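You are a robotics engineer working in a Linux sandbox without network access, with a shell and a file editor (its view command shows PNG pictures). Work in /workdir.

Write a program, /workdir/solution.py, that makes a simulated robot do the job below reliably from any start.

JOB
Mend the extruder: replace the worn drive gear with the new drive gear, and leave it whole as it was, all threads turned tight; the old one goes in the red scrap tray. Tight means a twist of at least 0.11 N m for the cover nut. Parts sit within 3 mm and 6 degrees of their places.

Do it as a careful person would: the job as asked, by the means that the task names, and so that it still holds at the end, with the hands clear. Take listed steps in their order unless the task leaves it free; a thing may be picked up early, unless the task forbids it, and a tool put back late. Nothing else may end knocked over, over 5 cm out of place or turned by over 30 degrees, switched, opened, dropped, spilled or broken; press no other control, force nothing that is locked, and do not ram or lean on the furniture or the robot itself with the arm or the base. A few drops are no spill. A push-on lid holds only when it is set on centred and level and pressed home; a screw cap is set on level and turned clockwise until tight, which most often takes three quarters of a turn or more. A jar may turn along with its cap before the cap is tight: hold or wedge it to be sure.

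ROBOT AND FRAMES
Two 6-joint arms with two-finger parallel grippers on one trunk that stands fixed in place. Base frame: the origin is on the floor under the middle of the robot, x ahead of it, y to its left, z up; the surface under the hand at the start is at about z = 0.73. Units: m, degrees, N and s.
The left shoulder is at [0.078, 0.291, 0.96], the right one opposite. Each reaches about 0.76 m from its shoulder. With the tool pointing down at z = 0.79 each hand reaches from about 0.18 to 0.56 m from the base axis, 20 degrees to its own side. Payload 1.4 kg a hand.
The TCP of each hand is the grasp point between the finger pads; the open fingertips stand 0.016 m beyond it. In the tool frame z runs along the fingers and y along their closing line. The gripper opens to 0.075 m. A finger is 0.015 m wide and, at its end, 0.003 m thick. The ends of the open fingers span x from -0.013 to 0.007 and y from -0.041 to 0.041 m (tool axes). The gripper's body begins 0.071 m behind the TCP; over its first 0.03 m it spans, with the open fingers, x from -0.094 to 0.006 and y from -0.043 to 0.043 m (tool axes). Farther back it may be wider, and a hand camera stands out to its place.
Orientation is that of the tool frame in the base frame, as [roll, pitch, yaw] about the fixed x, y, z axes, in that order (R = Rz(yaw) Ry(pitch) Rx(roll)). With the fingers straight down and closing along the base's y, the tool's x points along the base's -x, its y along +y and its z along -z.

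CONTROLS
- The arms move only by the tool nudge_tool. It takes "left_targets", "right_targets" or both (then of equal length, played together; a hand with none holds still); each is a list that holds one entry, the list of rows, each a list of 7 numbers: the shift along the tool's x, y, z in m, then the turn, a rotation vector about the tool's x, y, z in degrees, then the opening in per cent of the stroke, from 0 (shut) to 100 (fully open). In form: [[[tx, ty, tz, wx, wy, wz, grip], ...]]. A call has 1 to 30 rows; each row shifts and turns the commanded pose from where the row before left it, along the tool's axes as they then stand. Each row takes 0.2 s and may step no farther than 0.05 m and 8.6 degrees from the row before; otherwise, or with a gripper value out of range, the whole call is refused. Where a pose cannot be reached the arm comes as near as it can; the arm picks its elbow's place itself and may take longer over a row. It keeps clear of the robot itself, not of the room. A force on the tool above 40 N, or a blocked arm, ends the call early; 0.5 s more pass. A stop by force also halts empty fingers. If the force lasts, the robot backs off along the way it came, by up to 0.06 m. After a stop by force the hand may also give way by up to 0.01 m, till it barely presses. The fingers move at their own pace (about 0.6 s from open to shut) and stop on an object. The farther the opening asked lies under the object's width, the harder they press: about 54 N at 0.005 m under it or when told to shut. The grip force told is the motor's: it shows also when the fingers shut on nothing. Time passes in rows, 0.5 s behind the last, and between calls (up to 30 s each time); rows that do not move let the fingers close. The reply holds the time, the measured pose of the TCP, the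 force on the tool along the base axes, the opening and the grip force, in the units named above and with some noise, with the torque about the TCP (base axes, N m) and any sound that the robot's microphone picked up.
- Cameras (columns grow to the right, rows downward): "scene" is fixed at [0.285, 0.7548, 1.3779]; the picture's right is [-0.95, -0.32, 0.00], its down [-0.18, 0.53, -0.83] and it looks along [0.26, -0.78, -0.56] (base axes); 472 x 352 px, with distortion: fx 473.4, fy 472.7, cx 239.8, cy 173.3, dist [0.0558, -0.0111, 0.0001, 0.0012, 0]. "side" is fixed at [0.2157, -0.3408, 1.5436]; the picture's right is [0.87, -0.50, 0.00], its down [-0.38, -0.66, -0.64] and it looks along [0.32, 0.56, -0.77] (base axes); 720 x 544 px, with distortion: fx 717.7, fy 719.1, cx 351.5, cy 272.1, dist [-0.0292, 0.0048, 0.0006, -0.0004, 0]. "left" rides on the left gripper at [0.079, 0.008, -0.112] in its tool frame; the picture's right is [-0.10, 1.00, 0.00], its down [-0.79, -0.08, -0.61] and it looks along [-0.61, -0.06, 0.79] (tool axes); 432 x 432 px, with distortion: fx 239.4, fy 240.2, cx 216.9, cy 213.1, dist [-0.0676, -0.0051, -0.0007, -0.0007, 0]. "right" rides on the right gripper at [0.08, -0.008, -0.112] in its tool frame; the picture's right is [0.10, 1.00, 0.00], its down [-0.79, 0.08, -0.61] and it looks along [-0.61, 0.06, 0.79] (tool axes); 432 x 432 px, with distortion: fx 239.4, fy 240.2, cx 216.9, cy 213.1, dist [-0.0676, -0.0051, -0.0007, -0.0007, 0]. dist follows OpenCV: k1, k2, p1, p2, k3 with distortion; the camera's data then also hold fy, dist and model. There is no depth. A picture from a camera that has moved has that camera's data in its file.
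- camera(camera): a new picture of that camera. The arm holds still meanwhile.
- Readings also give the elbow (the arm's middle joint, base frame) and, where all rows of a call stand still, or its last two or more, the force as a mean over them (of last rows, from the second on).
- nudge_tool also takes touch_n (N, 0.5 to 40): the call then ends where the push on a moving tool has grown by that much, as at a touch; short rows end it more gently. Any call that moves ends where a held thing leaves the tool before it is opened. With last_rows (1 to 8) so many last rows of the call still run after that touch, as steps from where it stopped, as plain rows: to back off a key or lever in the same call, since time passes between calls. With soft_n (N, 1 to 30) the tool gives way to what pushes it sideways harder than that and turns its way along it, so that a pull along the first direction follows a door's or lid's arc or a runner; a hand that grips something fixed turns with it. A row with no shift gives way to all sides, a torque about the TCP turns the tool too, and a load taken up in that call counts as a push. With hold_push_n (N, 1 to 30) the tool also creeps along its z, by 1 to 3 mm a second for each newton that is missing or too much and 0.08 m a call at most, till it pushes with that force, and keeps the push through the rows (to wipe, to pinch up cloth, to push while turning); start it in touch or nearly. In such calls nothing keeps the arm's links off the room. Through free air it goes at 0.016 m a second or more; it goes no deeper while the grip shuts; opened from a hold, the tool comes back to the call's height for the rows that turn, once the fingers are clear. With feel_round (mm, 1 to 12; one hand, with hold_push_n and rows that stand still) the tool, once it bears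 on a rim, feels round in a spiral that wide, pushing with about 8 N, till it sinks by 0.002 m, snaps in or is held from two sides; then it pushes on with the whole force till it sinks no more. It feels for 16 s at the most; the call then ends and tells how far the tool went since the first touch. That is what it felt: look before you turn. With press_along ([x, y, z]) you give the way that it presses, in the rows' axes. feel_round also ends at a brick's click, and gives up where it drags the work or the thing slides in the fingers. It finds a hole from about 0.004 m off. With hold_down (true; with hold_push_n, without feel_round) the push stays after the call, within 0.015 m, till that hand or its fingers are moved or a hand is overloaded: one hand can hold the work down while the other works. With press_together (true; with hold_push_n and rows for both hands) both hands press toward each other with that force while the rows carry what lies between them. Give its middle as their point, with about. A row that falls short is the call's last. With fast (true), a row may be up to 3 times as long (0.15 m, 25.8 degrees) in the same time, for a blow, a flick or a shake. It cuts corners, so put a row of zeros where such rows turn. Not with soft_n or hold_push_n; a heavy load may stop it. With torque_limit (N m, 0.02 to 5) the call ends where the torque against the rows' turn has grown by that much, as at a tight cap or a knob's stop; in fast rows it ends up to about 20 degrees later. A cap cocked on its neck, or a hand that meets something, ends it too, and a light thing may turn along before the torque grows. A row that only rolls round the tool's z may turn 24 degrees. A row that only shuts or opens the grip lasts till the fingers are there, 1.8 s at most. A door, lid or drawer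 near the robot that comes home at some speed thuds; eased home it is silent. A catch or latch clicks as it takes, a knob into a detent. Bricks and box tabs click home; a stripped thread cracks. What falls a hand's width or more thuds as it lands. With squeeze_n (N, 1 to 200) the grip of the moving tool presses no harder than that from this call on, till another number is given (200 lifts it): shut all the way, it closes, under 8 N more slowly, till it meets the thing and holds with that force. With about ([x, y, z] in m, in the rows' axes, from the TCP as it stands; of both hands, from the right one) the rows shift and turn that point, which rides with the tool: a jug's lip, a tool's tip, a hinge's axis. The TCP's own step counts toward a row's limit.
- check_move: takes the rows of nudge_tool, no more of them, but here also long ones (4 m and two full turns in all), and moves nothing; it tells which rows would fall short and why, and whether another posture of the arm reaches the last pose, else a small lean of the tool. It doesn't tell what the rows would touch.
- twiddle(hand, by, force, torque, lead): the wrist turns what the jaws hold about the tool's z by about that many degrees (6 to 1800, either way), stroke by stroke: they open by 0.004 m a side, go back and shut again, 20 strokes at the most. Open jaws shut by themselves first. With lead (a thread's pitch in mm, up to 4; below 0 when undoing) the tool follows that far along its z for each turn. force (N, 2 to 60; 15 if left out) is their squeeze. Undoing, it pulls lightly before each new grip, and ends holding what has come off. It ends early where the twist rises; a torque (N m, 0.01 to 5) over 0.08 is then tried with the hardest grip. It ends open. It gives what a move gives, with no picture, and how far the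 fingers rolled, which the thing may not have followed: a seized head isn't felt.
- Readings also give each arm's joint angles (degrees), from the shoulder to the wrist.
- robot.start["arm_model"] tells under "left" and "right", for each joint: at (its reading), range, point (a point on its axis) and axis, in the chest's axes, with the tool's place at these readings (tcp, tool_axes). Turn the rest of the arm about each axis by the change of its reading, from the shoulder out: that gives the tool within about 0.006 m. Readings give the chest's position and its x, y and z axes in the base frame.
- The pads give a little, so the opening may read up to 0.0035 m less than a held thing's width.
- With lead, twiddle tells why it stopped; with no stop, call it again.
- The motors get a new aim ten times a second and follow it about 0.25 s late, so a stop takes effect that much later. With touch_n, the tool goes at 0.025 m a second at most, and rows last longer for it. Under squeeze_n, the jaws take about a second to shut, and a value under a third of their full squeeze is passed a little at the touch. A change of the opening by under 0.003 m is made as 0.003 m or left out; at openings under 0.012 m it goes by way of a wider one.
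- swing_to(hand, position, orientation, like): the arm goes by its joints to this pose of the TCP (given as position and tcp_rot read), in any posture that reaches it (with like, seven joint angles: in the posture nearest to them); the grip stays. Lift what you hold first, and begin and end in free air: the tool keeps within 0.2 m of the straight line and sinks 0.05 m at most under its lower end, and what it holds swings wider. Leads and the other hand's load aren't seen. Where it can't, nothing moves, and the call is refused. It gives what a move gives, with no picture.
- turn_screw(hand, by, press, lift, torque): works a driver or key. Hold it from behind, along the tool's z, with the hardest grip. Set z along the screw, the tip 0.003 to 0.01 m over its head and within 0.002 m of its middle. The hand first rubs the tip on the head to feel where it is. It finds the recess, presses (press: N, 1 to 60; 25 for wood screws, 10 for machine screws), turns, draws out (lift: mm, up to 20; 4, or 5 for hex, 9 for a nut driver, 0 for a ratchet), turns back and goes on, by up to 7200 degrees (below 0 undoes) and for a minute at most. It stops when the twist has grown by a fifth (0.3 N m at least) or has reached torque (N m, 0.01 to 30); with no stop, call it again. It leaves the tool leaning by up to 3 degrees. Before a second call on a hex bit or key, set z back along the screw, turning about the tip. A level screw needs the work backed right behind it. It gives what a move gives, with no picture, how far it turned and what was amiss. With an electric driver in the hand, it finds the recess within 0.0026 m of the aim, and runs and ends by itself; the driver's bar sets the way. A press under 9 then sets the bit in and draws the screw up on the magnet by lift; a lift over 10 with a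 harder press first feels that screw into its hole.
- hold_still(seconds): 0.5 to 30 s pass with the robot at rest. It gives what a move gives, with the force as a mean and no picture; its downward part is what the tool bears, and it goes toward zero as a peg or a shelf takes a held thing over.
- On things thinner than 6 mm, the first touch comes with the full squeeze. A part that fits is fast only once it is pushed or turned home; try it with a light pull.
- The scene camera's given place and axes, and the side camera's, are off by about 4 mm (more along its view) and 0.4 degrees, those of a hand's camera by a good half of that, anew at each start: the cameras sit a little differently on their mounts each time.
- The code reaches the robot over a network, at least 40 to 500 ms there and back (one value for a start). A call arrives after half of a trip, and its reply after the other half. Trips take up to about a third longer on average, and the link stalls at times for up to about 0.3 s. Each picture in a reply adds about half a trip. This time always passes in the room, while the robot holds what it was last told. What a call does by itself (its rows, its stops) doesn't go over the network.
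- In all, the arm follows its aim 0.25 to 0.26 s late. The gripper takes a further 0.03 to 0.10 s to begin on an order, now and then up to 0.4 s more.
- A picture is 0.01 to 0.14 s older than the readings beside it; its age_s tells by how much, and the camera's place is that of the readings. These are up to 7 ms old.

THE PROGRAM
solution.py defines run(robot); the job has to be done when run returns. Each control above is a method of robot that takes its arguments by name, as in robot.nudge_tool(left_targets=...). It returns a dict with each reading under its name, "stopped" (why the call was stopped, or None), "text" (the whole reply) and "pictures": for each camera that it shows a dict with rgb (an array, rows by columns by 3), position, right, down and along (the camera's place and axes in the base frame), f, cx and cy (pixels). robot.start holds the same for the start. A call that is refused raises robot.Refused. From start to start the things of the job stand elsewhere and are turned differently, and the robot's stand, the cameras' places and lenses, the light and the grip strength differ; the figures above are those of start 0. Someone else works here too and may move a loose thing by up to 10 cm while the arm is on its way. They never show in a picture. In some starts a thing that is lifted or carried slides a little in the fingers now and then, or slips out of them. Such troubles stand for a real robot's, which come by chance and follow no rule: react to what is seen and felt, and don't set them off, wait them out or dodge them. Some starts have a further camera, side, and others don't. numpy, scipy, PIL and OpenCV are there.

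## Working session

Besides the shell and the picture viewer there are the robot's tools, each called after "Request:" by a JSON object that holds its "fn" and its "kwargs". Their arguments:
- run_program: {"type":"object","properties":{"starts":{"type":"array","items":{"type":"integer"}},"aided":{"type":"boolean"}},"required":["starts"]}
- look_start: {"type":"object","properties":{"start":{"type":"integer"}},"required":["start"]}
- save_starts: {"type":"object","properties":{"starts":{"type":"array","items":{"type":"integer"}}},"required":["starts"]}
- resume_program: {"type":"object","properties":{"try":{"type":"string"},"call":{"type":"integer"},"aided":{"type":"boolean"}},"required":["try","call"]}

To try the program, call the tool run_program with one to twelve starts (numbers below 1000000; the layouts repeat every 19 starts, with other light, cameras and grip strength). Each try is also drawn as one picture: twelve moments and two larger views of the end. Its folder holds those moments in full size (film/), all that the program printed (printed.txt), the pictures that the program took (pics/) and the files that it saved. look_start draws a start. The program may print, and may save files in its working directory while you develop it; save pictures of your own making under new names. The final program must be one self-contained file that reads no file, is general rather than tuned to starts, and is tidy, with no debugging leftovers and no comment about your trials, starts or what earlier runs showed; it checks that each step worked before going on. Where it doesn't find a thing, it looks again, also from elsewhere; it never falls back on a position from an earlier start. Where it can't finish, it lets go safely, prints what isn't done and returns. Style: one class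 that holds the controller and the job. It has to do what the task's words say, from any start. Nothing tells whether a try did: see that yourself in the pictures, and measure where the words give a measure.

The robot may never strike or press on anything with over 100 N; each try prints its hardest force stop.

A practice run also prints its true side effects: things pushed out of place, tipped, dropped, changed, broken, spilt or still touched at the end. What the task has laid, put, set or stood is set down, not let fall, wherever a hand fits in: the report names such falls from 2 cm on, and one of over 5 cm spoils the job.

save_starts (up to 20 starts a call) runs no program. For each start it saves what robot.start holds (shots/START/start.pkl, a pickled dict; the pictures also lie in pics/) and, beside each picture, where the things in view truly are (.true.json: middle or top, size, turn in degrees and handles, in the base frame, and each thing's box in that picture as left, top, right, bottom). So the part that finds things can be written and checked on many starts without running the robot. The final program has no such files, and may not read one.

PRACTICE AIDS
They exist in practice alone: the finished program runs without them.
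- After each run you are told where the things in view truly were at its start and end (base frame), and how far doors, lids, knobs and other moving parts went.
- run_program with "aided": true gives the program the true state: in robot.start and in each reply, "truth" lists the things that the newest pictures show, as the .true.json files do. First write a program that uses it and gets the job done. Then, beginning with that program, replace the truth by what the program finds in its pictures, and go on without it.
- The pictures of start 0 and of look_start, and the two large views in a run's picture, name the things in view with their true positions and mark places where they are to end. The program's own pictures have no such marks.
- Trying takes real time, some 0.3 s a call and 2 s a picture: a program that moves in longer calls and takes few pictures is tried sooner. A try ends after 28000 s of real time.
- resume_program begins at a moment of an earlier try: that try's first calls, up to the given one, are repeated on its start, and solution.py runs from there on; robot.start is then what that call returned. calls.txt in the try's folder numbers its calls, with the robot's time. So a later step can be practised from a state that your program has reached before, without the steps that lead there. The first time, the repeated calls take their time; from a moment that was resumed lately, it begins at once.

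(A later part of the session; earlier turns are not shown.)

```bash
cd /workdir; sed -n 520,1020p mender.py
```

```text
        others = {'ribbed': [spin(phase) for phase in (7.5, 15, -7.5)], 'box': [shift(0, y, 0) for y in (-7, -3, 3, 7)]}
        fits = (self.fit(picture, pose @ other, part.shapes, things, freedom, expected, (3, 2, 2, 2), 1.0)
                for other in [np.eye(4)] + others.get(kind, []))
        return max(fits, key=lambda result: result[1])

    def find_mount(self, picture):
        """Where the camera truly sits on the hand, from the outline of the fingers."""
        width = self.last['left_width'] * 1e3
        lines = [(np.array(corners) + [0, width / 2, 0]) * [1, k, 1] for k in (-1, 1) for corners in FINGER_EDGES]
        shapes = [('edge', a, b) for corners in lines for a, b in zip(corners, corners[1:])]
        starts = [self.slide_to_match(picture, up(z) @ inv(self.given_mount), shapes, [], 12) for z in (-4, 0, 4)]
        fits = [self.fit(picture, pose, shapes, [], (10, 10, 10, 0.12, 0.12, 0.12), None, (5, 3, 2, 2), 2) for pose in starts]
        return inv(max(fits, key=lambda result: result[1])[0])

    def own_shapes(self):
        """The hand, and what it holds, as things in its camera's way."""
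        hulls = [ConvexHull(corners).equations for corners in self.finger_corners(self.last['left_width'] * 1e3)]
        load = [(inv(self.mount) @ self.holding.held, self.holding.shapes[:1])] if self.holding else []
        return [(inv(self.mount), [('hull', h[:, :3], h[:, 3]) for h in hulls] + [PALM])], load

    def snap(self, picture=None):
        """A picture of the hand camera, with its true pose (eye) and what of the hand and its load is in the way."""
        picture = picture or self.robot.camera(camera='left')['pictures']['left']
        picture['joints'] = self.ik(self.camera_pose(picture) @ inv(self.given_mount))
        picture['eye'] = self.tool(picture['joints']) @ self.mount
        if self.holding:
            self.follow_load(picture, self.holding)
        picture['hand'], picture['load'] = self.own_shapes()
        return picture

    def snap_fixed(self, name, picture=None):
        picture = picture or self.robot.camera(camera=name)['pictures'][name]
        picture.update(eye=self.camera_pose(picture), hand=[], load=[])
        return picture

    def shows(self, picture, points):
        """Which points of the room a picture shows."""
        seen, things = carry(inv(picture['eye']), points), picture['hand'] + picture['load']
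        things += [] if self.extruder is None else [(inv(picture['eye']) @ self.extruder, [BULK])]
        pixels = self.project(picture, seen)
        inside = (seen[:, 2] > 20) & (pixels > 3).all(1) & (pixels < np.array(picture['rgb'].shape[1::-1]) - 4).all(1)
        return inside & ~self.hidden(things, seen, 3)

    def overviews(self, point, radius):
        """Pictures of the table round a point: from the hand, each of what is yet unseen, then from the fixed cameras."""
        if not self.holding and self.opening < 75:
            self.travel(self.raised(self.tool()), 75, False)
        grid = np.array([(x, y, 0) for x in np.linspace(-2, 2, 17) for y in np.linspace(-2, 2, 17)])
        ground, wanted = (*point[:2], TABLE_IN_BASE + 20) + grid * radius, 1 / (1 + np.linalg.norm(grid, axis=1) ** 6)
        centre = shift(*point[:2], TABLE_IN_BASE + 170) @ spin(self.heading(point[:2] - self.arm.points[0, :2]))
        picture, views = dict(self.robot.start['pictures']['left']), []
        picture['hand'], picture['load'] = self.own_shapes()
        for ahead, aside, yaw, lean in product((-240, -160, -80, 0, 60), (-140, -70, 0, 70, 140), (-50, 0, 50), (0, 15, 30)):
            pose = centre @ shift(ahead, aside, 0) @ hand(yaw, lean)
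            if pose[0, 3] > 200 and self.reaches(pose, 30):
                picture['eye'] = pose @ self.mount
                rays = picture['eye'][:3, 3] - ground
                views.append((pose, self.shows(picture, ground) * rays[:, 2] / np.linalg.norm(rays, axis=1) ** 1.5))
        for _ in range(min(4, len(views))):
            pose, shown = views.pop(np.argmax([shown @ wanted for _, shown in views]))
            wanted = np.where(shown > 0, 0.1, 1) * wanted
            self.travel(pose, None if self.holding else 75, False)
            yield self.snap()
        for name in self.fixed_cameras:
            yield self.snap_fixed(name)

    def follow_load(self, picture, part):
        """Refines where the part sits in the fingers. Along the view one picture tells little, so that is averaged."""
        old, fingers = inv(self.mount) @ part.held, self.own_shapes()[0]
        play = (2, 2, 1) if part is self.cover else (0.1, 0.1, 20)
        new, part.quality = self.fit_part(picture, old, part, fingers, (3, 3, 3, *play))
        if part.quality < 0.62:
            moved = self.slide_to_match(picture, old, part.shapes, fingers, 16)
            moved, quality = self.fit_part(picture, moved, part, fingers, (6, 6, 6, 6, 6, play[2]), old)
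            if quality > part.quality + 0.1:
                new, part.quality = moved, quality
        if part.quality < 0.4:
            return
        before, after = carry(old, part.shapes[0][1]), carry(new, part.shapes[0][1])
        ray = before / np.linalg.norm(before)
        along = ray * (ray @ (after - before))
        part.trust = 1 if np.linalg.norm(after - before - along) > 0.8 else part.trust + 1
        part.held = self.mount @ frame(place=-along * (1 - 1 / part.trust)) @ new

    def rescale(self, part, farther):
        """Learns how large the held part looks, given that it is so much farther from the camera than it seemed."""
        middle = part.shapes[0][1]
        ray = carry(part.held, middle) - self.mount[:3, 3]
        share = np.clip(farther, -4, 4) / np.linalg.norm(ray)
        part.shapes = [(kind, at + (at - middle) * share, half * (1 + share)) for kind, at, half in part.shapes]
        part.held = frame(place=ray * share) @ part.held

    # ------------------------------------------------------------------ finding things

    @staticmethod
    def colour_mask(picture, colour):
        if colour not in picture:
            image = cv2.GaussianBlur(picture['rgb'].astype(np.float32) / 255, (0, 0), 0.6)
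            hue, saturation, value = cv2.split(cv2.cvtColor(image, cv2.COLOR_RGB2HSV))
            low, high, least, most = COLOURS[colour]
            picture[colour] = ((hue - low) % 360 < high - low) & (saturation >= least) & (saturation <= most) & (value > 0.12)
        return picture[colour]

    def blobs(self, picture, colour, height):
        """Patches of a colour, laid on a level plane: their middle, their area as seen face on, and their pixels."""
        count, labels, stats, middles = cv2.connectedComponentsWithStats(self.colour_mask(picture, colour).astype(np.uint8))
        for k in range(1, count):
            if stats[k, 4] >= 4:
                middle = self.on_plane(picture, middles[k], height)[0]
                depth = carry(inv(picture['eye']), middle)
                area = stats[k, 4] * (depth[2] / picture['f']) ** 2 * depth[2] / np.linalg.norm(depth)
                yield middle, area, np.argwhere(labels == k)[:, ::-1]

    def in_reach(self, point):
        return np.hypot(*(point[:2] - self.arm.points[0, :2])) < 720 and 150 < point[0] < 650 and point[1] < 550

    def spot_extruder(self, picture):
        """Guesses of the extruder's pose, best first: a blue wheel in the middle of an orange bar."""
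        height = TABLE_IN_BASE - TABLE_Z
        orange = self.colour_mask(picture, 'orange').astype(np.float32)
        grid = np.array([(x, y, 5) for x in range(-40, 41, 4) for y in range(-60, 61, 4)], float)
        bar, beside = (np.abs(grid[:, :2]) < (22, 45)).all(1), (np.abs(grid[:, :2]) > (26, 50)).any(1)
        guesses = []
        for middle, area, _ in self.blobs(picture, 'blue', height + 19):
            if 350 < area < 1500 and self.in_reach(middle):
                poses = [shift(*middle[:2], height) @ spin(yaw) for yaw in range(-90, 90, 3)]
                pixels = self.project(picture, np.array([carry(inv(picture['eye']) @ pose, grid) for pose in poses])).astype(np.float32)
                seen = cv2.remap(orange, pixels[..., 0], pixels[..., 1], cv2.INTER_LINEAR)
                scores = seen[:, bar].mean(1) - seen[:, beside].mean(1)
                guesses.append((scores.max(), poses[scores.argmax()]))
        return [pose for score, pose in sorted(guesses, key=lambda guess: -guess[0]) if score > 0.1]

    def seated(self, pose, parts):
        """Those of the parts that sit on the extruder, as things in the way."""
        return [(pose @ part.seat @ up(part.rise), part.shapes[:1]) for part in parts if part.place == 'seat']

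    def measure_extruder(self, picture, reach, freedom, depths=(0,)):
        """The extruder's pose in the camera's frame and the fit's quality. The cover has play, so the body counts."""
        expected = inv(picture['eye']) @ self.extruder
        things, body, covered = picture['hand'] + picture['load'], BODY + self.path_shapes, self.cover.place == 'seat'
        gears = [drum(0, 0, -17, -1, 7.4) for part in (self.gear, self.worn) if part.place == 'seat']
        shapes, on_top = (COVER[:1] + BODY[:1], self.knobs) if covered else (body + gears, [])
        starts = [frame(place=expected[:3, 3] * depth / np.linalg.norm(expected[:3, 3])) @ expected for depth in depths]
        starts = [expected] + [self.slide_to_match(picture, pose, shapes, things + self.seated(pose, on_top), reach) for pose in starts]
        fits = (self.fit(picture, pose, shapes, things + self.seated(pose, on_top), freedom, expected) for pose in starts)
        pose, quality = max(fits, key=lambda result: result[1])
        if covered and self.path_shapes:
            things += self.seated(pose, self.parts)
            pose = self.fit(picture, pose, body, things, (0.8, 0.8, 0.03, 0.03, 0.03, 0.8), None, (3, 2.5, 2, 2), 1)[0]
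        return pose, quality

    def sight(self, tilt):
        """Takes a picture, and corrects the tool's pose by where it shows the extruder, if it does: returns both."""
        self.rest = self.rest * [1, 1, 1, 0, 0, 1]
        picture, fits, depths = self.snap(), [], (-8, -4, 0, 4, 8)
        for enough, *search in ((0.47, 12, (2, 2, 1.5, tilt, tilt, 1)), (0.45, 12, (3, 3, 3, tilt + 0.3, tilt + 0.3, 1), depths),
                                (0.4, 30, (10, 10, 10, 2, 2, 4), depths)):
            fits.append(self.measure_extruder(picture, *search))
            pose, quality = max(fits, key=lambda result: result[1])
            if quality > enough:
                picture['eye'] = self.extruder @ inv(pose)
                self.rest = np.zeros(6)
                self.rest = gap(picture['eye'] @ inv(self.mount), self.tool(picture['joints']))
                return picture, True
        return picture, False

    def look(self):
        """Corrects the tool's pose in free air."""
        if not self.sight(0.2)[1]:
            self.find_extruder()
            raise LookupError('the extruder was out of sight')

    def find_extruder(self):
        """Looks for the extruder again, from farther off."""
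        for picture in self.overviews(self.extruder[:3, 3] - (70, 0, 0), 90):
            pose, quality = self.measure_extruder(picture, 100, (20, 20, 5, 1, 1, 8))
            if quality > 0.45:
                place = level(picture['eye'] @ pose)
                if np.hypot(*gap(place, self.extruder)[:2]) > 10:
                    self.extruder = up(self.extruder[2, 3] - place[2, 3]) @ place
                return
        raise RuntimeError('the extruder is not to be found')

    def align(self, target, tolerance):
        """Goes to target(), and looks and corrects till the tool is there."""
        for _ in range(3):
            self.settle(target())
            self.look()
            error = gap(self.tool(), target())
            if np.hypot(*error[:2]) < tolerance and abs(error[2]) < 2.5:
                return

    def over_extruder(self, point, margin=0):
        return (np.abs(carry(inv(self.extruder), point)[:2]) < np.array([24, 45]) + margin).all()

    def over_tray(self, point):
        return self.tray is not None and (np.abs(carry(inv(self.tray.pose), point)[:2]) < self.tray.half).all()

    def floor_at(self, point):
        """The height of the board, or of the table beside it."""
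        on_board = (np.abs(carry(inv(self.extruder), point) - BOARD[1]) < BOARD[2])[:2].all()
        return self.extruder[2, 3] + (BOARD_Z if on_board else TABLE_Z)

    def under(self, point):
        """Where a part would come to rest below a point."""
        if self.over_extruder(point):
            return np.r_[point[:2], self.extruder[2, 3] + (8 if self.cover.place == 'seat' else -17)]
        return np.r_[point[:2], self.floor_at(point) + 4 * self.over_tray(point)]

    def standing(self, but=None):
        """All that is known to stand on the table: pairs of a pose and shapes."""
        things = [(self.extruder, BODY + self.path_shapes + [MOTOR])] + self.seated(self.extruder, self.parts)
        things += [(self.tray.pose, self.tray.walls)] if self.tray else []
        return things + [(part.pose, part.shapes[:1]) for part in self.parts if part.place == 'loose' and part is not but]

    def spot_tray(self, picture):
        """The tray as the picture shows it, or None."""
        floor = self.extruder[2, 3] + BOARD_Z
        patches = sorted((patch for patch in self.blobs(picture, 'red', floor + 11) if patch[1] > 200 and self.in_reach(patch[0])),
                         key=lambda patch: -patch[1])
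        if not patches:
            return None
        pixels = np.vstack([pixels for middle, _, pixels in patches if np.linalg.norm(middle - patches[0][0]) < 90])
        hull = cv2.convexHull(pixels.astype(np.float32))
        rim, foot = (self.on_plane(picture, hull, floor + z)[:, :2].astype(np.float32) for z in (22, 0))
        area, outline = cv2.intersectConvexConvex(cv2.convexHull(rim), cv2.convexHull(foot))
        if not 4500 < area < 11000:
            return None
        middle, (length, width), yaw = cv2.minAreaRect(outline)
        walls = [wall for k in (-1, 1) for wall in (box((k * (length / 2 - 3), 0, 11), (6, width, 22)),
                                                   box((0, k * (width / 2 - 3), 11), (length, 6, 22)))]
        tray = SimpleNamespace(pose=shift(*middle, floor) @ spin(yaw), half=np.array([length, width]) / 2, walls=walls)
        rim = np.array([(*(tray.half + 5) * side, 22) for side in product(np.linspace(-1, 1, 5), repeat=2)])
        tray.whole = bool(picture['hand']) and self.shows(picture, carry(tray.pose, rim)).all()
        return tray

    def find_tray(self, pictures=()):
        """Updates the tray's place, from a view of the whole of it if one can be had. Returns the picture."""
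        for _ in range(3):
            views = self.overviews(self.tray.pose[:3, 3], 90) if self.tray else chain(pictures, self.overviews(self.extruder[:3, 3], 250))
            tray, picture = next(((tray, picture) for picture in views for tray in [self.spot_tray(picture)] if tray), (None, None))
< truncated lines 242-277 >
....standing(part) if len(shapes) == 1]
        matches, places = [], []
        for point in (self.under(np.array([x, y, 0.0])) for x in range(165, 650, 30) for y in range(-285, 550, 30)):
            seen = carry(inv(picture['eye']), point)
            if self.in_reach(point) and seen[2] < picture['f'] * 1.8 and (np.abs(seen[:2]) < 0.85 * seen[2]).all():
                reach = int(18 * picture['f'] / seen[2])
                matches += [self.match(picture, part, shift(*point) @ stance, reach, 1) for stance in self.stances(part, 60)]
        for pose, quality in sorted(matches, key=lambda match: -match[1]):
            middle = carry(pose, part.shapes[0][1])
            if quality > 0.45 and all(np.hypot(*(middle - other)[:2]) > 16 for other in others + places):
                places.append(self.under(middle))
        return places

    def match(self, picture, part, guess, reach, lift):
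        """Fits a thing that lies free, up to reach pixels from a guess; lift is how well its height is known."""
        eye, middle = picture['eye'], part.shapes[0][1]
        near = [(inv(eye) @ pose, shapes) for pose, shapes in self.standing(part) if np.hypot(*(pose - guess)[:2, 3]) < 160]
        things = picture['hand'] + picture['load'] + near
        pose = self.slide_to_match(picture, inv(eye) @ guess, part.shapes, things, reach)
        place = self.on_plane(picture, self.project(picture, carry(pose, middle)), carry(guess, middle)[2])[0]
        guess = frame(place=place - carry(guess, middle)) @ guess
        axes, tilt = np.abs(guess[:3, :3].T), 4 if part is self.cover else 0.3
        freedom = np.r_[axes @ (10, 10, lift), (axes @ (tilt, tilt, 20))[:2], 20]
        pose, quality = self.fit_part(picture, inv(eye) @ guess, part, things, freedom)
        points, ways = self.visible_edges(pose, part.shapes, [], 2)
        shown = self.edges_in_picture(picture, pose, points, ways)[2] & ~self.hidden(things, carry(pose, points))
        quality *= min(1, shown.mean() / 0.6) * self.colour_match(picture, part, pose, things) * self.borne(part, eye @ pose)
        pose = eye @ pose
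        return (pose if part.shapes[0][0] == 'box' else pose @ spin(-yaw_of(inv(guess) @ pose))), quality

    def borne(self, part, pose):
        """Whether the ground, the extruder or the part's pin could bear it at that pose."""
        middle = carry(pose, part.shapes[0][1])
        from_pin = np.hypot(*carry(inv(self.extruder @ part.seat), middle)[:2])
        height = middle[2] - self.under(middle)[2]
        return -20 < height < 30 or (height > 0 and from_pin < part.shapes[0][2][1] + 2) or part is self.cover

    def pixels_of(self, picture, points):
        """Rows and columns of those points, in the camera's frame, that lie in the picture."""
        pixels = self.project(picture, points).round().astype(int)
        return tuple(pixels[((pixels >= 0) & (pixels < picture['rgb'].shape[1::-1])).all(1)].T[::-1])

    def colour_match(self, picture, part, pose, things):
        """How well a part shows its colour, from 0 to 1. Steel mirrors what is round it, so there it counts little."""
        middle, half = part.shapes[0][1:]
        points = carry(pose, middle + half * list(product(np.linspace(-0.6, 0.6, 4), repeat=3)))
        pixels = self.pixels_of(picture, points[~self.hidden(things, points)])
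        own, brass = (self.colour_mask(picture, colour)[pixels].sum() / max(len(pixels[0]), 12) for colour in (part.colour, 'brass'))
        if part is self.worn and brass > 0.08:
            return 0
        return 0.8 + 0.2 * min(1, 4 * own) if 'steel' in part.colour else min(1, 4 * own)

    @staticmethod
    def turned_over(part, pose):
        return pose @ up(2 * part.shapes[0][1][2]) @ spin(180, 1)

    def upside_down(self, picture, part):
        """Whether a nut or the wheel is seen to lie the other way round than its pose says. Only its underside has a bore."""
        eye = carry(inv(part.pose), picture['eye'][:3, 3]) - part.shapes[0][1]
        if part not in self.knobs or abs(eye[2]) < 0.3 * np.linalg.norm(eye):
            return False
        pose = inv(picture['eye']) @ (self.turned_over(part, part.pose) if eye[2] > 0 else part.pose)
        circle = np.array([spin(angle)[0, :3] for angle in range(0, 360, 15)])
        bore, ring = (picture['rgb'][self.pixels_of(picture, carry(pose, np.kron(radii, circle)))][:, 2]
                      for radii in ([[0.8], [1.6], [2.4]], [[5.5]]))
        return len(bore) == 3 * len(ring) > 0 and (eye[2] > 0) == (np.percentile(bore, 10) < 0.62 * np.median(ring))

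    def measure_loose(self, picture, part, guesses, reach, lift, least=0.42):
        """Updates the pose of a part that lies free, from the best of the guesses. False where none fits."""
        pose, part.quality = max((self.match(picture, part, guess, reach, lift) for guess in guesses), key=lambda match: match[1])
        taken = any(np.linalg.norm((pose - other)[:3, 3]) < 9 for other, shapes in self.standing(part) if len(shapes) == 1)
        mirage = 'steel' in part.colour and sum(np.linalg.norm(pose[:2, 3] - place) < 8 for place in part.misses) > 1
        found = part.quality > least and not taken and not mirage
        if found:
            part.pose = pose
        return found

    def inspect(self, part, point, least=0.55):
        """Looks closely for a part near a point, and at how it lies. False where it isn't there."""
        views = (self.plan_grasp(point + (0, 0, part.hold + height), part.width + 18, part, room=8) for height in (28, 60, 100))
        view = next((view for view in views if view is not None), None)
        if view is None:
            return False
        self.travel(view, part.width + 18, False)
        picture = self.snap()
        stances = [spin(yaw_of(part.pose) + yaw) for yaw in range(-90, 90, 10)] if part is self.cover else self.stances(part, 15)
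        stances += [self.turned_over(part, stance) for stance in stances if part in self.nuts]
        guesses = [shift(*point) @ stance for stance in stances]
        seat = self.extruder @ part.seat
        if self.over_extruder(point, 10):
            guesses += [seat @ up(rise) for rise in np.linspace(0, part.entry, 4)]
            guesses += [seat @ up(part.entry) @ spin(tilt, axis) for tilt in (-12, 12) for axis in (0, 1)]
        if part is self.cover and self.over_extruder(point, 45):  # it may lean on the extruder
            foot = shift(*point[:2], self.floor_at(point)) @ spin(self.heading(self.extruder[:2, 3] - point[:2]) - 90)
            guesses += [foot @ up(45 * np.sin(np.radians(tilt))) @ spin(yaw) @ spin(tilt, 0)
                        for yaw in range(-75, 76, 15) for tilt in (35, 50, 65)]
        if not self.measure_loose(picture, part, guesses, 50 if part is self.cover else 26, 3, least):
            return False
        if self.upside_down(picture, part):
            part.pose = self.turned_over(part, part.pose)
        off = inv(seat) @ part.pose
        highest = part.entry + 2 if part in self.knobs else 4
        on_pin = np.hypot(*off[:2, 3]) < 3.5 and -4 < off[2, 3] < highest and tilt_of(off) < 8
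        part.place, part.grounded = 'seat' if on_pin else 'loose', False
        if part is self.wheel:
            part.rise = np.clip(off[2, 3], 0, part.entry)
        elif part in self.nuts and not on_pin:
            part.rise = THREAD_LENGTH
        return True

    def find(self, part):
        """Looks for a lost part where it was last, and then all round. A place that several views name needs less proof."""
        last = None if part.pose is None else self.under(carry(part.pose, part.shapes[0][1]))
        if last is not None and self.inspect(part, last):
            return
        if part is self.worn and self.sees_scrap(self.find_tray()):
            part.place = 'tray'
            return
        tried = [] if last is None else [last]
        for picture in self.overviews(*((self.extruder[:3, 3] - (80, 0, 0), 220) if last is None else (last, 130))):
            points = (self.spot_steel if 'steel' in part.colour else self.spot_coloured)(picture, part)
            visits = [(point, sum(np.linalg.norm(point - old) < 12 for old in tried)) for point in points]
            for point, count in [visit for visit in visits if visit[1] < 3][:3]:
                tried.append(point)
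                if self.inspect(part, point, 0.55 - 0.07 * count):
                    return
        raise RuntimeError(f'the {part.name} is not to be found')

    # ------------------------------------------------------------------ planning

    def clearance(self, pose, width, but=None):
        """How near the hand and its line of sight come to the things on the table and to the trunk, 15 mm at most.

        Loose things give way; a hand that goes down beside the extruder keeps further off it.
        """
        faces = [corners[[k, k + 2, k + 4, k + 6]] for corners in self.finger_corners(width) for k in (0, 1)]
        fingers = np.vstack([np.linspace(np.linspace(a, b, 5), np.linspace(c, d, 5), 7).reshape(-1, 3) for a, b, c, d in faces])
        cube = np.array([(x, y, z) for x in np.linspace(-1, 1, 5) for y in np.linspace(-1, 1, 5) for z in (-1, 0, 0.76)])
        housings = carry(pose, np.vstack([middle + cube * half for _, middle, half in (PALM, CAMERA)]))
        points = np.vstack([carry(pose, fingers), carry(pose, np.linspace(self.mount[:3, 3], np.zeros(3), 12)), housings])
        least = min(15, housings[:, 2].min() - self.floor_at(pose[:3, 3]), housings[:, 0].min() - TRUNK_FRONT)
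        for place, shapes in self.standing(but):
            local = carry(inv(place), points)
            room = min((np.abs(local - middle) - half).max(1).min() for _, middle, half in shapes)
            beside = self.over_extruder(place[:3, 3]) and not self.over_extruder(pose[:3, 3])
            least = min(least, room, 2 * room - 7 if beside else room)
        return least

    def plan_grasp(self, point, width, but=None, yaws=None, leans=None, room=1):
        """The tool's pose at a grasp point: in reach, clear of the rest, and leaning as little as may be. Or None."""
        natural = self.heading(point[:2] - self.arm.points[0, :2])
        yaws = natural + np.arange(-120, 121, 7.5) if yaws is None else yaws
        leans, options = leans or range(self.lean, 49, 4), []
        for lean in leans:
            for yaw in yaws:
                pose = shift(*point) @ hand(yaw, lean)
                clear = self.clearance(pose, width, but)
                if clear > room:
                    options.append((abs(lean - leans[0]) + abs((yaw - natural + 180) % 360 - 180) / 15 - 1.5 * clear, pose))
        options.sort(key=lambda option: option[0])
        return next((pose for spare in (30, 16) for _, pose in options
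                     if self.reaches(pose, spare) and self.reaches(up(60) @ pose, 10)), None)

    def stroke_range(self, nut):
        """The span of the hand's yaw at a nut: wide, but with the elbow well bent, where the arm is most exact."""
        point = up(nut.hold + 20) @ frame(place=(self.extruder @ nut.seat)[:3, 3])
        low = high = 5 * round(self.heading(point[:2, 3] - self.arm.points[0, :2]) / 5)
        while high - low < 165:
            spare = 26 if high - low < 80 else 37
            wider = tuple(yaw + k * self.reaches(point @ hand(yaw + k, self.lean), spare) for yaw, k in ((low, -5), (high, 5)))
            if wider == (low, high):
                break
            low, high = wider
        if high - low < 50:
            raise RuntimeError(f'the {nut.name} is out of reach')
        return int(low), int(high)

    def seat_yaw(self, part):
        """The hand's yaw for work at a part's seat, in the extruder's frame."""
        if part in self.nuts:
            return np.mean(self.stroke_range(part)) - yaw_of(self.extruder)
        for yaw in part.yaws:
            if all(self.reaches(self.extruder @ part.seat @ up(part.hold + z) @ hand(yaw, self.lean), 14) for z in (0, 50)):
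                return yaw
        raise RuntimeError(f'the seat of the {part.name} is out of reach')

    def choose_spot(self, picture, part, holds):
        """Picks a clear, even spot for a part, with room to work. The steel nuts show best on a coloured ground.

        Returns a yaw of the hand at which there is room for all the holds: pairs of a further yaw and a lean.
        """
        image = cv2.medianBlur(picture['rgb'], 7).astype(np.float32)
        disc = np.array([(x, y, 0) for x in np.arange(-1, 1.01, 0.125) for y in np.arange(-1, 1.01, 0.125) if x * x + y * y <= 1])
        radius = {other.name: np.hypot(*other.shapes[0][2][:2]) + (6 if other is self.cover else 14) for other in self.parts}
        taken = [(self.extruder[:3, 3], 62), (self.tray.pose[:3, 3], 64)]
        for other in self.parts:
            if other is not part and (other.pose is not None or other.spot is not None):
                taken.append((other.spot if other.pose is None else other.pose[:3, 3], radius[other.name]))
        radius, options = radius[part.name], []
        for x in range(-220, 41, 15):
            for y in range(-120, 261, 15):
                point = self.under(self.extruder[:3, 3] + (x, y, 0))
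                room = min(np.hypot(*(point - other)[:2]) - size - radius for other, size in taken)
                edges = np.array([(1, 0, 0), (-1, 0, 0), (0, 1, 0), (0, -1, 0)]) * (radius + 10)
                if room < 0 or any(self.floor_at(point + edge) != point[2] for edge in edges):
                    continue
                pixels = self.project(picture, carry(inv(picture['eye']), point + disc * radius)).astype(np.float32)
                seen = self.shows(picture, point + disc * radius)
                if seen.mean() > 0.9:
                    colours = cv2.remap(image, pixels[None, :, 0], pixels[None, :, 1], cv2.INTER_LINEAR)[0][seen]
                    usual = np.median(colours, 0)
                    uneven = np.abs(colours - usual).max() / usual.max()
                    grey = max(0, 0.3 - np.ptp(usual) / usual.max()) * (part in self.nuts)
                    awkward = abs(np.hypot(x, y) - 155) + max(0, -y) / 3 + 2 * max(0, -160 - x) - min(room, 15)
                    options.append((awkward + 600 * max(0, uneven - 0.25) + 500 * grey, point))
        for _, point in sorted(options, key=lambda option: option[0]):
            for yaw in self.heading(point[:2] - self.arm.points[0, :2]) + np.array(sorted(range(-90, 91, 15), key=abs)):
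                if all(self.plan_grasp(point + (0, 0, part.hold), part.width + 16, part, [yaw + further], [lean], 8) is not None
                       for further, lean in holds):
                    part.spot = point
                    return yaw
        raise RuntimeError(f'no free place for the {part.name}')

    def view_of_table(self):
        return next(self.overviews(self.extruder[:3, 3] + (-110, 70, 0), 130))
```

```bash
cd /workdir; sed -n 1020,1518p mender.py
```

```text
        return next(self.overviews(self.extruder[:3, 3] + (-110, 70, 0), 130))

    # ------------------------------------------------------------------ handling loose parts

    def close_on(self, part, pose):
        """Shuts the fingers on a part that stands at pose."""
        opening = self.opening
        self.send([part.width - 7])
        if not self.grips(part):
            self.send([opening])
            part.misses += [] if part.place == 'seat' else [pose[:2, 3]]
            self.lose(part, pose)
        part.held = inv(self.tool()) @ pose
        part.held[1, 3] = 0

    def let_go(self, place, opening=14):
        """Opens the fingers where they are, and rises clear."""
        part, self.holding, pose = self.holding, None, self.tool()
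        part.place, part.pose, part.grounded = place, level(pose @ part.held), True
        self.send([self.order(pose), part.width + opening] + [self.order(up(z) @ pose) for z in (4, 9, 15, 22, 30)])

    def set_down(self, pose):
        """Lowers the held part from over the tool's pose till the ground bears it, and the tool follows no more."""
        self.glide(up(-1) @ pose, 3)
        for depth in (5, 9, 13, 17, 21):
            before = self.tool()[2, 3]
            self.glide(up(-depth) @ pose, 4)
            if before - self.tool()[2, 3] < 2 and self.tool()[2, 3] - pose[2, 3] + depth > 2.5:
                return
        raise LookupError(f'no ground under the {self.holding.name}')

    @staticmethod
    def lowest(part, pose):
        """The height of a round part's lowest point."""
        _, middle, half = part.shapes[0]
        return carry(pose, middle)[2] - half[0] * np.hypot(*pose[:2, 2]) - half[2] * abs(pose[2, 2])

    def touching(self, pose, height):
        """The tool's pose, raised or lowered till the round part that it holds rests at a height."""
        return up(height - self.lowest(self.holding, pose @ self.holding.held)) @ pose

    def park(self, part):
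        """Sets the held part down on its spot, upright if the wrist can lean so far."""
        lean = np.clip(lean_of(inv(part.held)), -20, 45)
        lean = self.lean if abs(lean - self.lean) < 8 else lean
        if part.spot is None or self.plan_grasp(part.spot + (0, 0, part.hold), part.width + 16, leans=[lean]) is None:
            self.choose_spot(self.view_of_table(), part, [(0, lean)])
        grasp = self.plan_grasp(part.spot + (0, 0, part.hold), part.width + 16, leans=[lean])
        for travelled in (False, True):
            upright = shift(*part.spot) @ spin(yaw_of(grasp) - yaw_of(inv(part.held))) @ inv(part.held)
            pose = upright if tilt_of(grasp @ part.held) < 35 else self.touching(grasp, part.spot[2])
            if not travelled:
                self.travel(up(12) @ pose)
                self.snap()
        self.set_down(pose)
        self.let_go('loose')

    def pick_up(self, part, point, yaws, leans=None):
        """Grasps a loose part at a point, following it in the pictures. The first yaw keeps the cover the right way round."""
        choices = [yaws[:1], yaws] if part is self.cover else [yaws]
        plans = (self.plan_grasp(point, part.width + extra, part, choice, leans, room)
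                 for extra, room in ((18, 1), (8, 1), (8, -2), (8, -6)) for choice in choices)
        grasp = next((plan for plan in plans if plan is not None), None)
        if grasp is None:
            raise RuntimeError(f'the {part.name} is out of reach')
        if part is self.cover and tilt_of(part.pose) < 25:
            grasp = part.pose @ inv(level(part.pose)) @ grasp
        opening = part.width + (18 if self.clearance(grasp, part.width + 18, part) > 1 else 8)
        approach, lift = inv(part.pose) @ grasp, 0.1 if part.grounded else 3
        self.travel(up(28) @ grasp, opening)
        for attempt in range(5):
            picture = self.snap()
            seen = self.measure_loose(picture, part, [part.pose], 8 if attempt else 24, lift, 0.5 if attempt else 0.42)
            if seen and self.upside_down(picture, part):
                part.pose = self.turned_over(part, part.pose)
                raise LookupError(f'the {part.name} lies the other way round')
            if not (seen or attempt or part.doubted):
                part.doubted = True  # once it is found anew, the fingers decide
                self.lose(part, part.pose)
            error = gap(self.tool(), part.pose @ approach)
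            if np.hypot(*error[:2]) < 1.8 and abs(error[2]) < 1.5:
                break
            if not self.settle(part.pose @ approach):
                part.misses.append(part.pose[:2, 3])
                self.lose(part, part.pose)
        part.doubted = False
        self.close_on(part, part.pose)
        if self.measure_loose(self.snap(), part, [part.pose], 6, lift, 0.5):
            part.held = inv(self.tool()) @ part.pose
        part.place, part.trust, self.holding = 'hand', 1, part
        if self.over_extruder(part.pose[:3, 3], part.shapes[0][2][1] + 4) and not self.over_extruder(part.pose[:3, 3]):
            away = part.pose[:2, 3] - self.extruder[:2, 3]  # out from under the extruder's plate
            self.glide(shift(*(20 * away / np.linalg.norm(away)), 20) @ self.tool(), 3)

    def fallen_grasp(self, part, sides):
        """The grasp point of a fallen part, and the yaws that look along its axis from these sides; 0 is its top's."""
        point = np.r_[carry(part.pose, part.shapes[0][1])[:2], self.lowest(part, part.pose) + 18]
        return point, None if tilt_of(part.pose) > 135 else self.heading(-part.pose[:2, 2]) + np.array(sides)

    def tip_over(self, part):
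        """Gives a fallen part a quarter turn: picks it up leaning far back, and sets it down leaning forward.

        Where there is no room for that, it is only moved to where there is.
        """
        back, forward = 45, -38
        ways = [([0] if part in self.knobs else [0, 180], back, forward)]
        ways += [([side], lean, lean) for lean in (20, 35, 5) for side in (0, 180)]
        for sides, first, last in ways:
            point, yaws = self.fallen_grasp(part, sides)
            if self.plan_grasp(point, part.width + 8, part, yaws, [first], -2) is not None:
                break
        yaw = self.choose_spot(self.view_of_table(), part, [(0, last), (sides[0], back)])
        self.pick_up(part, point, yaws, [first])
        pose = self.touching(shift(*part.spot) @ hand(yaw, last), part.spot[2])
        self.travel(up(12) @ pose)
        self.set_down(pose)
        self.let_go('lost')
        self.find(part)

    def pick_up_cover(self, part):
        """Where the cover leans, or only an end of it can be got at, it is set down in the open again: False."""
        flat, uphill = tilt_of(part.pose) < 25, self.heading(part.pose[:2, 1] * part.pose[2, 1])
        yaws = yaw_of(part.pose) + self.seat_yaw(part) + np.array([0, 180]) if flat else [uphill]
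        options = []
        for along in (0, -18, 18, -34, 34, -40, 40):
            point = carry(part.pose, (0, along, 0)) + (0, 0, part.hold)
            leans = (45, 38, 30) if not flat else range(14, 48, 4) if along else None
            grasp = self.plan_grasp(point, part.width + 8, part, yaws, leans, -6)
            room = -99 if grasp is None else self.clearance(grasp, part.width + 8, part)
            options.append((min(room, 7 + 4 * len(part.misses)) - abs(along) / 8, along, point, leans))
        _, along, point, leans = max(options, key=lambda option: option[0])
        self.pick_up(part, point, yaws, leans)
        if flat and not along:
            return True
        self.park(part)
        return False

    def fetch(self, part):
        """Picks a loose part up, the right way up. The worn gear may stay as it lies."""
        for _ in range(6):
            if part is self.cover:
                if self.pick_up_cover(part):
                    return
            elif tilt_of(part.pose) < 35:
                return self.pick_up(part, part.pose[:3, 3] + (0, 0, part.hold), None)
            elif part is self.worn:
                return self.pick_up(part, *self.fallen_grasp(part, range(0, 360, 90)))
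            else:
                self.tip_over(part)
        raise RuntimeError(f'the {part.name} cannot be picked up the right way')

    # ------------------------------------------------------------------ handling at the extruder

    def on_pin(self, part):
        return self.extruder @ part.seat @ up(part.rise)

    def at_seat(self, part, rise, yaw):
        """The tool's pose that holds the part so high over its seat; a round part is turned to give the hand that yaw."""
        tool = inv(part.held)
        extra = yaw - yaw_of(tool)
        return self.extruder @ part.seat @ up(rise) @ spin(180 * round(extra / 180) if part is self.cover else extra) @ tool

    def reach_seat(self, part):
        """Brings the open fingers round a part that sits on the extruder."""
        grasp = self.on_pin(part) @ up(part.hold) @ hand(self.seat_yaw(part), self.lean)
        self.travel(up(24) @ grasp, part.width + 13)
        self.look()
        self.align(lambda: grasp, 1.5)

    def take_hold(self, part):
        """Shuts the fingers on a part that sits on the extruder, and learns how it lies in them."""
        self.close_on(part, self.on_pin(part))
        rest, picture = self.rest, self.sight(0.3)[0]
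        known = inv(self.tool()) @ self.on_pin(part)
        self.rest, part.held, part.trust = rest, known, 0
        part.place, self.holding = 'hand', part
        self.follow_load(picture, part)
        if not part.sized:
            ray = carry(inv(self.mount) @ known, part.shapes[0][1])
            seen = carry(inv(self.mount) @ part.held, part.shapes[0][1])
            self.rescale(part, 0.7 * (np.linalg.norm(ray) - np.linalg.norm(seen)))
            part.sized = True

    def from_seat(self, part):
        return (inv(self.extruder @ part.seat) @ self.tool() @ part.held)[:3, 3]

    def rise_of(self, part):
        """Looks where the held part is, from its seat. The extruder may give way to it, so that corrects no aim."""
        rest = self.rest
        self.sight(1)
        place, self.rest = self.from_seat(part), rest
        return place

    def pull(self, part, height):
        """Draws the held part up lightly. Where it holds fast, and the extruder comes along, it goes back: False."""
        def seen_and_felt():
            return (self.rise_of(part)[2] + self.from_seat(part)[2]) / 2

        start, before = self.tool(), seen_and_felt()
        self.glide(up(height) @ start)
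        if seen_and_felt() - before > 0.42 * height:
            return True
        self.glide(start)
        return False

    def stroke(self, nut, start, end, squeeze=5.5, **options):
        """Goes back to one yaw with open fingers and turns a nut to the other. Ends with the fingers shut on it."""
        axis = frame(place=self.on_pin(nut)[:3, 3]) @ up(nut.hold - 1)

        def arc(a, b):
            return [self.order(axis @ hand(yaw, self.lean)) for yaw in np.linspace(a, b, int(np.ceil(abs(b - a) / 22)) + 1)[1:]]

        self.holding, nut.place = None, 'seat'
        back = [nut.width + 10] + arc(yaw_of(self.tool()), start) + [self.order(axis @ hand(start, self.lean))] * 2
        if options:  # a limit counts from the load at the start of its call
            self.send(back)
            back = []
        done = self.send(back + [nut.width - squeeze] + arc(start, end), **options)
        if not self.grips(nut):
            self.lose(nut, self.on_pin(nut))
        turned = (end if done else yaw_of(self.tool())) - start
        nut.rise = np.clip(nut.rise + turned / THREAD_TURN * THREAD_LENGTH, 0, THREAD_LENGTH)
        return done

    def unscrew(self, nut):
        """Turns a nut till it lifts off. A free nut that is let go may catch again, so one stroke spans the thread's end."""
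        low, high = self.stroke_range(nut)
        last = min(high - low, 130)
        for _ in range(2 * THREAD_TURN // (high - low)):
            before_last = (1 - nut.rise / THREAD_LENGTH) * THREAD_TURN - 0.6 * last
            if before_last < 12:
                break
            self.stroke(nut, low, min(high, low + before_last), 5.5 if nut.rise else 12)
        start = (low + high - last) / 2
        for attempt in range(THREAD_TURN // last):
            if self.stroke(nut, start, start + last, 12, **({'torque_limit': 0.2} if attempt else {})):
                self.take_hold(nut)
                if self.pull(nut, 9):
                    return
            elif attempt:  # it has caught again, and only comes free after a turn inward
                self.stroke(nut, start + 50, start)
        raise RuntimeError(f'the {nut.name} does not come off')

    def lift_off(self, part):
        """Takes a part off its pin and holds it clear of the extruder."""
        self.reach_seat(part)
        self.take_hold(part)
        if part in self.nuts:
            return self.unscrew(part)
        if part is self.wheel and not any(self.pull(part, height) for height in (16, 20, 24)):
            raise RuntimeError('the feed wheel does not come off')
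        self.glide(self.at_seat(part, part.entry + 7, self.seat_yaw(part)), 2.5)

    def offer(self, part, yaw, attempt):
        """Lowers the held part on its pin; from the second attempt on it also feels round for it."""
        depth = THREAD_LENGTH if part in self.nuts else part.entry - 6

        def hover():
            return self.at_seat(part, part.entry + 6, yaw)

        if attempt == 0 or np.linalg.norm(gap(hover(), self.tool()) * [1, 1, 1, 0, 0, 50]) > 15:
            self.travel(up(16) @ hover())
            self.look()
        self.align(hover, 1.2)
        if attempt:
            touch = self.at_seat(part, part.entry - 2, yaw)
            self.glide(touch, 2)
            angles = np.arange(30) * 0.8 + attempt
            radii = np.sin(np.linspace(0, np.pi, 30)) * min(2 + 0.75 * attempt, 5.5)
            self.send([self.order(shift(r * np.cos(a), r * np.sin(a), 0) @ touch, 0.6, 0.7 * (-1) ** k)
                       for k, (a, r) in enumerate(zip(angles, radii))])
        self.glide(self.at_seat(part, depth, yaw), 1.5, 1.0)

    def learn_from_miss(self, part, place):
        """The held part has stood on top of its pin: that tells its height, and so its distance from the camera."""
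        ray = carry(self.tool() @ part.held, part.shapes[0][1]) - (self.tool() @ self.mount)[:3, 3]
        self.rescale(part, 0.6 * np.clip(part.entry - place[2], -2, 2) * np.linalg.norm(ray) / ray[2])

    def slide_home(self, part, yaw):
        """Takes a gear or the cover down its pin. False where it doesn't get to its seat."""
        self.glide(self.at_seat(part, 0, yaw), 2, 1.5)
        if min(self.rise_of(part)[2], self.from_seat(part)[2]) > 3:  # the cover hides much, so the arm's word counts too
            self.glide(self.at_seat(part, part.entry + 6, yaw), 3)
            return False
        return True

    def press_home(self, part):
        """Pushes the wheel straight down its shaft. False where it isn't fast afterwards."""
        for pushes in (np.r_[np.linspace(2, 28, 14), 28, 28], np.linspace(28, 0, 6)):
            pose = self.tool()
            self.send([self.order(pose, push) for push in pushes])
        self.glide(self.tool())
        return self.rise_of(part)[2] < 2.5 and not self.pull(part, 5)

    def catch_thread(self, nut):
        """Turns the held nut a little way on. False where a light pull then takes it off."""
        low, start = self.stroke_range(nut)[0], self.tool()
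        axis, angle = frame(place=(start @ nut.held)[:3, 3]), min(yaw_of(start) - low, 70)
        self.send([self.order(axis @ spin(-angle * k / 10) @ inv(axis) @ start, 1.5, 0.3 * (-1) ** k) for k in range(11)])
        if self.pull(nut, 7):
            return False
        nut.rise = THREAD_LENGTH * (1 - angle / THREAD_TURN)
        return True

    def tighten(self, nut, low):
        """Turns on in small steps with the hardest grip. True once the twist reads tight twice running."""
        axis = frame(place=(self.extruder @ nut.seat)[:3, 3])
        self.send([0])
        pose, readings = self.tool(), []
        for yaw in np.arange(6, yaw_of(pose) - low, 6):
            self.send([self.order(axis @ spin(-yaw) @ inv(axis) @ pose)] * 3)
            readings.append(self.last['left_moment'][2])
            if len(readings) > 1 and min(readings[-2:]) > TIGHT - 0.04 and readings[-1] > TIGHT:
                return True
        return False

    def screw_down(self, nut):
        """Turns a nut that has caught its thread till it is tight. One that binds early sits askew, and comes off again."""
        self.reach_seat(nut)
        low, high = self.stroke_range(nut)
        for _ in range(int(1.6 * THREAD_TURN / (high - low)) + 3):
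            if nut.rise > 0.3 * THREAD_LENGTH:
                self.stroke(nut, high, low)
                if self.last['left_moment'][2] > 0.22:
                    self.unscrew(nut)
                    raise LookupError(f'the {nut.name} sat askew')
            elif not self.stroke(nut, high, low, 12, torque_limit=0.18) and self.tighten(nut, low):
                nut.held, self.holding = inv(self.tool()) @ self.on_pin(nut), nut
                return self.let_go('seat', 10)
        nut.rise = THREAD_LENGTH
        self.send([nut.width + 10])
        self.lose(nut, self.on_pin(nut))

    # ------------------------------------------------------------------ the job

    def calibrate(self, guess):
        """Learns the extruder's pose and the arm's offsets from several views. False where the guess was wrong."""
        self.extruder, views = guess, []
        natural = self.heading(guess[:2, 3] - self.arm.points[0, :2])

        def misses(x):
            extruder = frame(place=x[6:9]) @ guess @ spin(np.degrees(x[9]))
            errors = [gap(self.fk(joints + x[:6]) @ shift(*x[10:]), extruder @ tool) / np.repeat([0.7, 0.014], 3) for joints, tool in views]
            return np.r_[np.ravel(errors), x / np.r_[[0.04] * 6, 20, 20, 4, 0.1, 3, 3, 3]]

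        for back, height, yaw, lean in ((30, 110, 0, 10), (0, 65, 0, 20), (15, 60, 75, 20), (15, 60, -75, 20), (60, 60, -20, 26)):
            self.travel(frame(place=self.extruder[:3, 3]) @ spin(natural) @ shift(-back, 0, height) @ hand(yaw, lean), 75)
            picture = self.snap()
            if not views:
                self.extruder = guess = (self.spot_extruder(picture) or [guess])[0]
            pose, quality = self.measure_extruder(picture, 24, (15, 15, 15, 3, 3, 5))
            if quality > 0.5:
                views.append((picture['joints'], inv(pose) @ inv(self.mount)))
                x = least_squares(misses, np.zeros(13), x_scale=[0.01] * 6 + [1, 1, 1, 0.01, 1, 1, 1]).x
                self.offsets, self.fingers = x[:6], shift(*x[10:])
                self.extruder = frame(place=x[6:9]) @ guess @ spin(np.degrees(x[9]))
            elif not views and not back:
                return False
        return len(views) > 2

    def survey(self, _):
        """Finds the extruder and the tray, and picks spots for the parts."""
        self.park_right_arm()
        first = [self.snap_fixed(name, self.robot.start['pictures'][name]) for name in self.fixed_cameras]
        pictures = chain(first, self.overviews(self.read()[:3, 3] + (180, 0, 0), 200))
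        if not any(self.calibrate(guess) for picture in pictures for guess in self.spot_extruder(picture)[:1]):
            raise RuntimeError('the extruder is not to be found')
        while self.lean < 32 and not any(self.reaches(self.extruder @ up(68) @ hand(yaw, self.lean), 38) for yaw in self.cover.yaws):
            self.lean += 2  # leaning back brings the wrist nearer
        self.find_tray(first)
        view = self.view_of_table()
        self.gear.pose = next((shift(*point) for picture in (view, *first) for point in self.spot_coloured(picture, self.gear)
                               if not self.over_extruder(point, 15)), None)
        for part in (self.cover, *self.nuts, self.wheel):
            self.choose_spot(view, part, [(0, self.lean)])

    def take(self, part):
        """Gets a part into the fingers, wherever it is."""
        if part.place == 'seat':
            self.lift_off(part)
        elif part.place != 'hand':
            self.fetch(part)

    def take_off(self, part):
        if part.place != 'loose' or self.over_extruder(part.pose[:3, 3], 10 + part.width / 2):
            self.take(part)
            self.park(part)

    def learn_filament_path(self):
        """Sees on which side of the shaft the filament runs, now that the cover is off."""
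        self.travel(self.extruder @ up(50) @ hand(self.seat_yaw(self.worn) / 2, self.lean), 75, False)
        picture, fits = self.snap(), []
        for half_turn in (np.eye(4), spin(180)):
            self.path_shapes = [(kind, carry(half_turn, middle), half) for kind, middle, half in FILAMENT_PATH]
            fits.append((self.measure_extruder(picture, 14, (3, 3, 3, 1, 1, 2))[1], self.path_shapes))
        self.path_shapes = max(fits, key=lambda fit: fit[0])[1]

    def plan_drop(self, part):
        """The tool's pose for setting the held part down in the tray, on the tray's near side."""
        slack = np.maximum(self.tray.half - 33, 0)
        near = np.clip(carry(inv(self.tray.pose), self.arm.points[0])[:2], -slack, slack)
        point = carry(self.tray.pose, (*near, 4 + part.hold))
        pose = self.plan_grasp(point, part.width + 8, leans=range(self.lean, 48, 5), room=0)
        if pose is None:
            raise RuntimeError('the tray is out of reach')
        return self.touching(pose, point[2] - part.hold)

    def scrap(self, part):
        if not self.path_shapes:
            self.learn_filament_path()
        if part.place == 'tray' or part.place == 'loose' and self.over_tray(part.pose[:3, 3]):
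            part.place = 'tray'
            return
        self.take(part)
        for _ in range(3):
            self.find_tray()
            pose = self.plan_drop(part)
            self.travel(up(30) @ pose)
            tray = self.spot_tray(self.snap())
            if tray and np.linalg.norm(gap(tray.pose, self.tray.pose)[:3]) < 20:
                break
        self.settle(up(10) @ pose)
        self.set_down(pose)
        self.let_go('tray', 8)
        if not self.sees_scrap(self.find_tray()):
            self.lose(part, part.pose)

    def drive_home(self, part, yaw):
        """Makes the held part fast, once it is lowered on its pin. False where it is not on."""
        place = self.rise_of(part)
        if part in self.nuts:
            if self.catch_thread(part):
                return True
        elif place[2] < part.entry - 2.5:
            return self.press_home(part) if part is self.wheel else self.slide_home(part, yaw)
        self.learn_from_miss(part, place)
        return False

    def set_on(self, part):
        """Sets a part on its pin. After many misses it is set down, to be grasped afresh."""
        yaw, on_pin = self.seat_yaw(part) + 25 * (part in self.nuts), part.place == 'seat'
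        if on_pin:
            self.reach_seat(part)
            self.take_hold(part)
        elif part.place != 'hand':
            self.fetch(part)
        for attempt in range(7):
            if attempt or not on_pin:
                self.offer(part, yaw, attempt)
            if self.drive_home(part, yaw):
                return self.let_go('seat', 10)
        self.park(part)
        self.lose(part, part.pose)

    def put_on(self, part):
        if part.place != 'seat' or part is self.wheel or part.rise == THREAD_LENGTH:
            self.set_on(part)
        if part in self.nuts:
            self.screw_down(part)
        part.rise = 0

    def do(self, step, part):
        """Does a step, and takes it up again from where things lie when its part gets away."""
        for _ in range(10):
            try:
                if part and part.place == 'lost':
                    self.find(part)
                return getattr(self, step)(part)
            except LookupError as trouble:
                print(f'Trying again: {trouble}.')
        raise RuntimeError('too many attempts')

    def withdraw(self):
        """Sets down or lets go what is held, and takes the hand clear."""
        if self.holding and self.over_extruder(self.tool()[:3, 3]) and self.rise_of(self.holding)[2] < self.holding.entry - 2:
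            self.let_go('seat', 10)
        elif self.holding:
            self.park(self.holding)
        self.send([self.opening + 10])
        self.travel(frame(self.tool()[:3, :3], (*self.tool()[:2, 3], TABLE_IN_BASE + 200)), None, False)

    def run(self):
        troubles = RuntimeError, LookupError, self.robot.Refused
        try:
            while self.steps:
                self.do(*self.steps[0])
                self.steps.pop(0)
            print('The extruder is mended.')
        except troubles as trouble:
            left = (step.replace('_', ' ') + (f' the {part.name}' if part else '') for step, part in self.steps)
            print(f'Stopped: {trouble}. Not done:', ', '.join(left))
        try:
            self.withdraw()
        except troubles as trouble:
            print(f'The hand is not clear: {trouble}.')


def run(robot):
    ExtruderRepair(robot).run()
```

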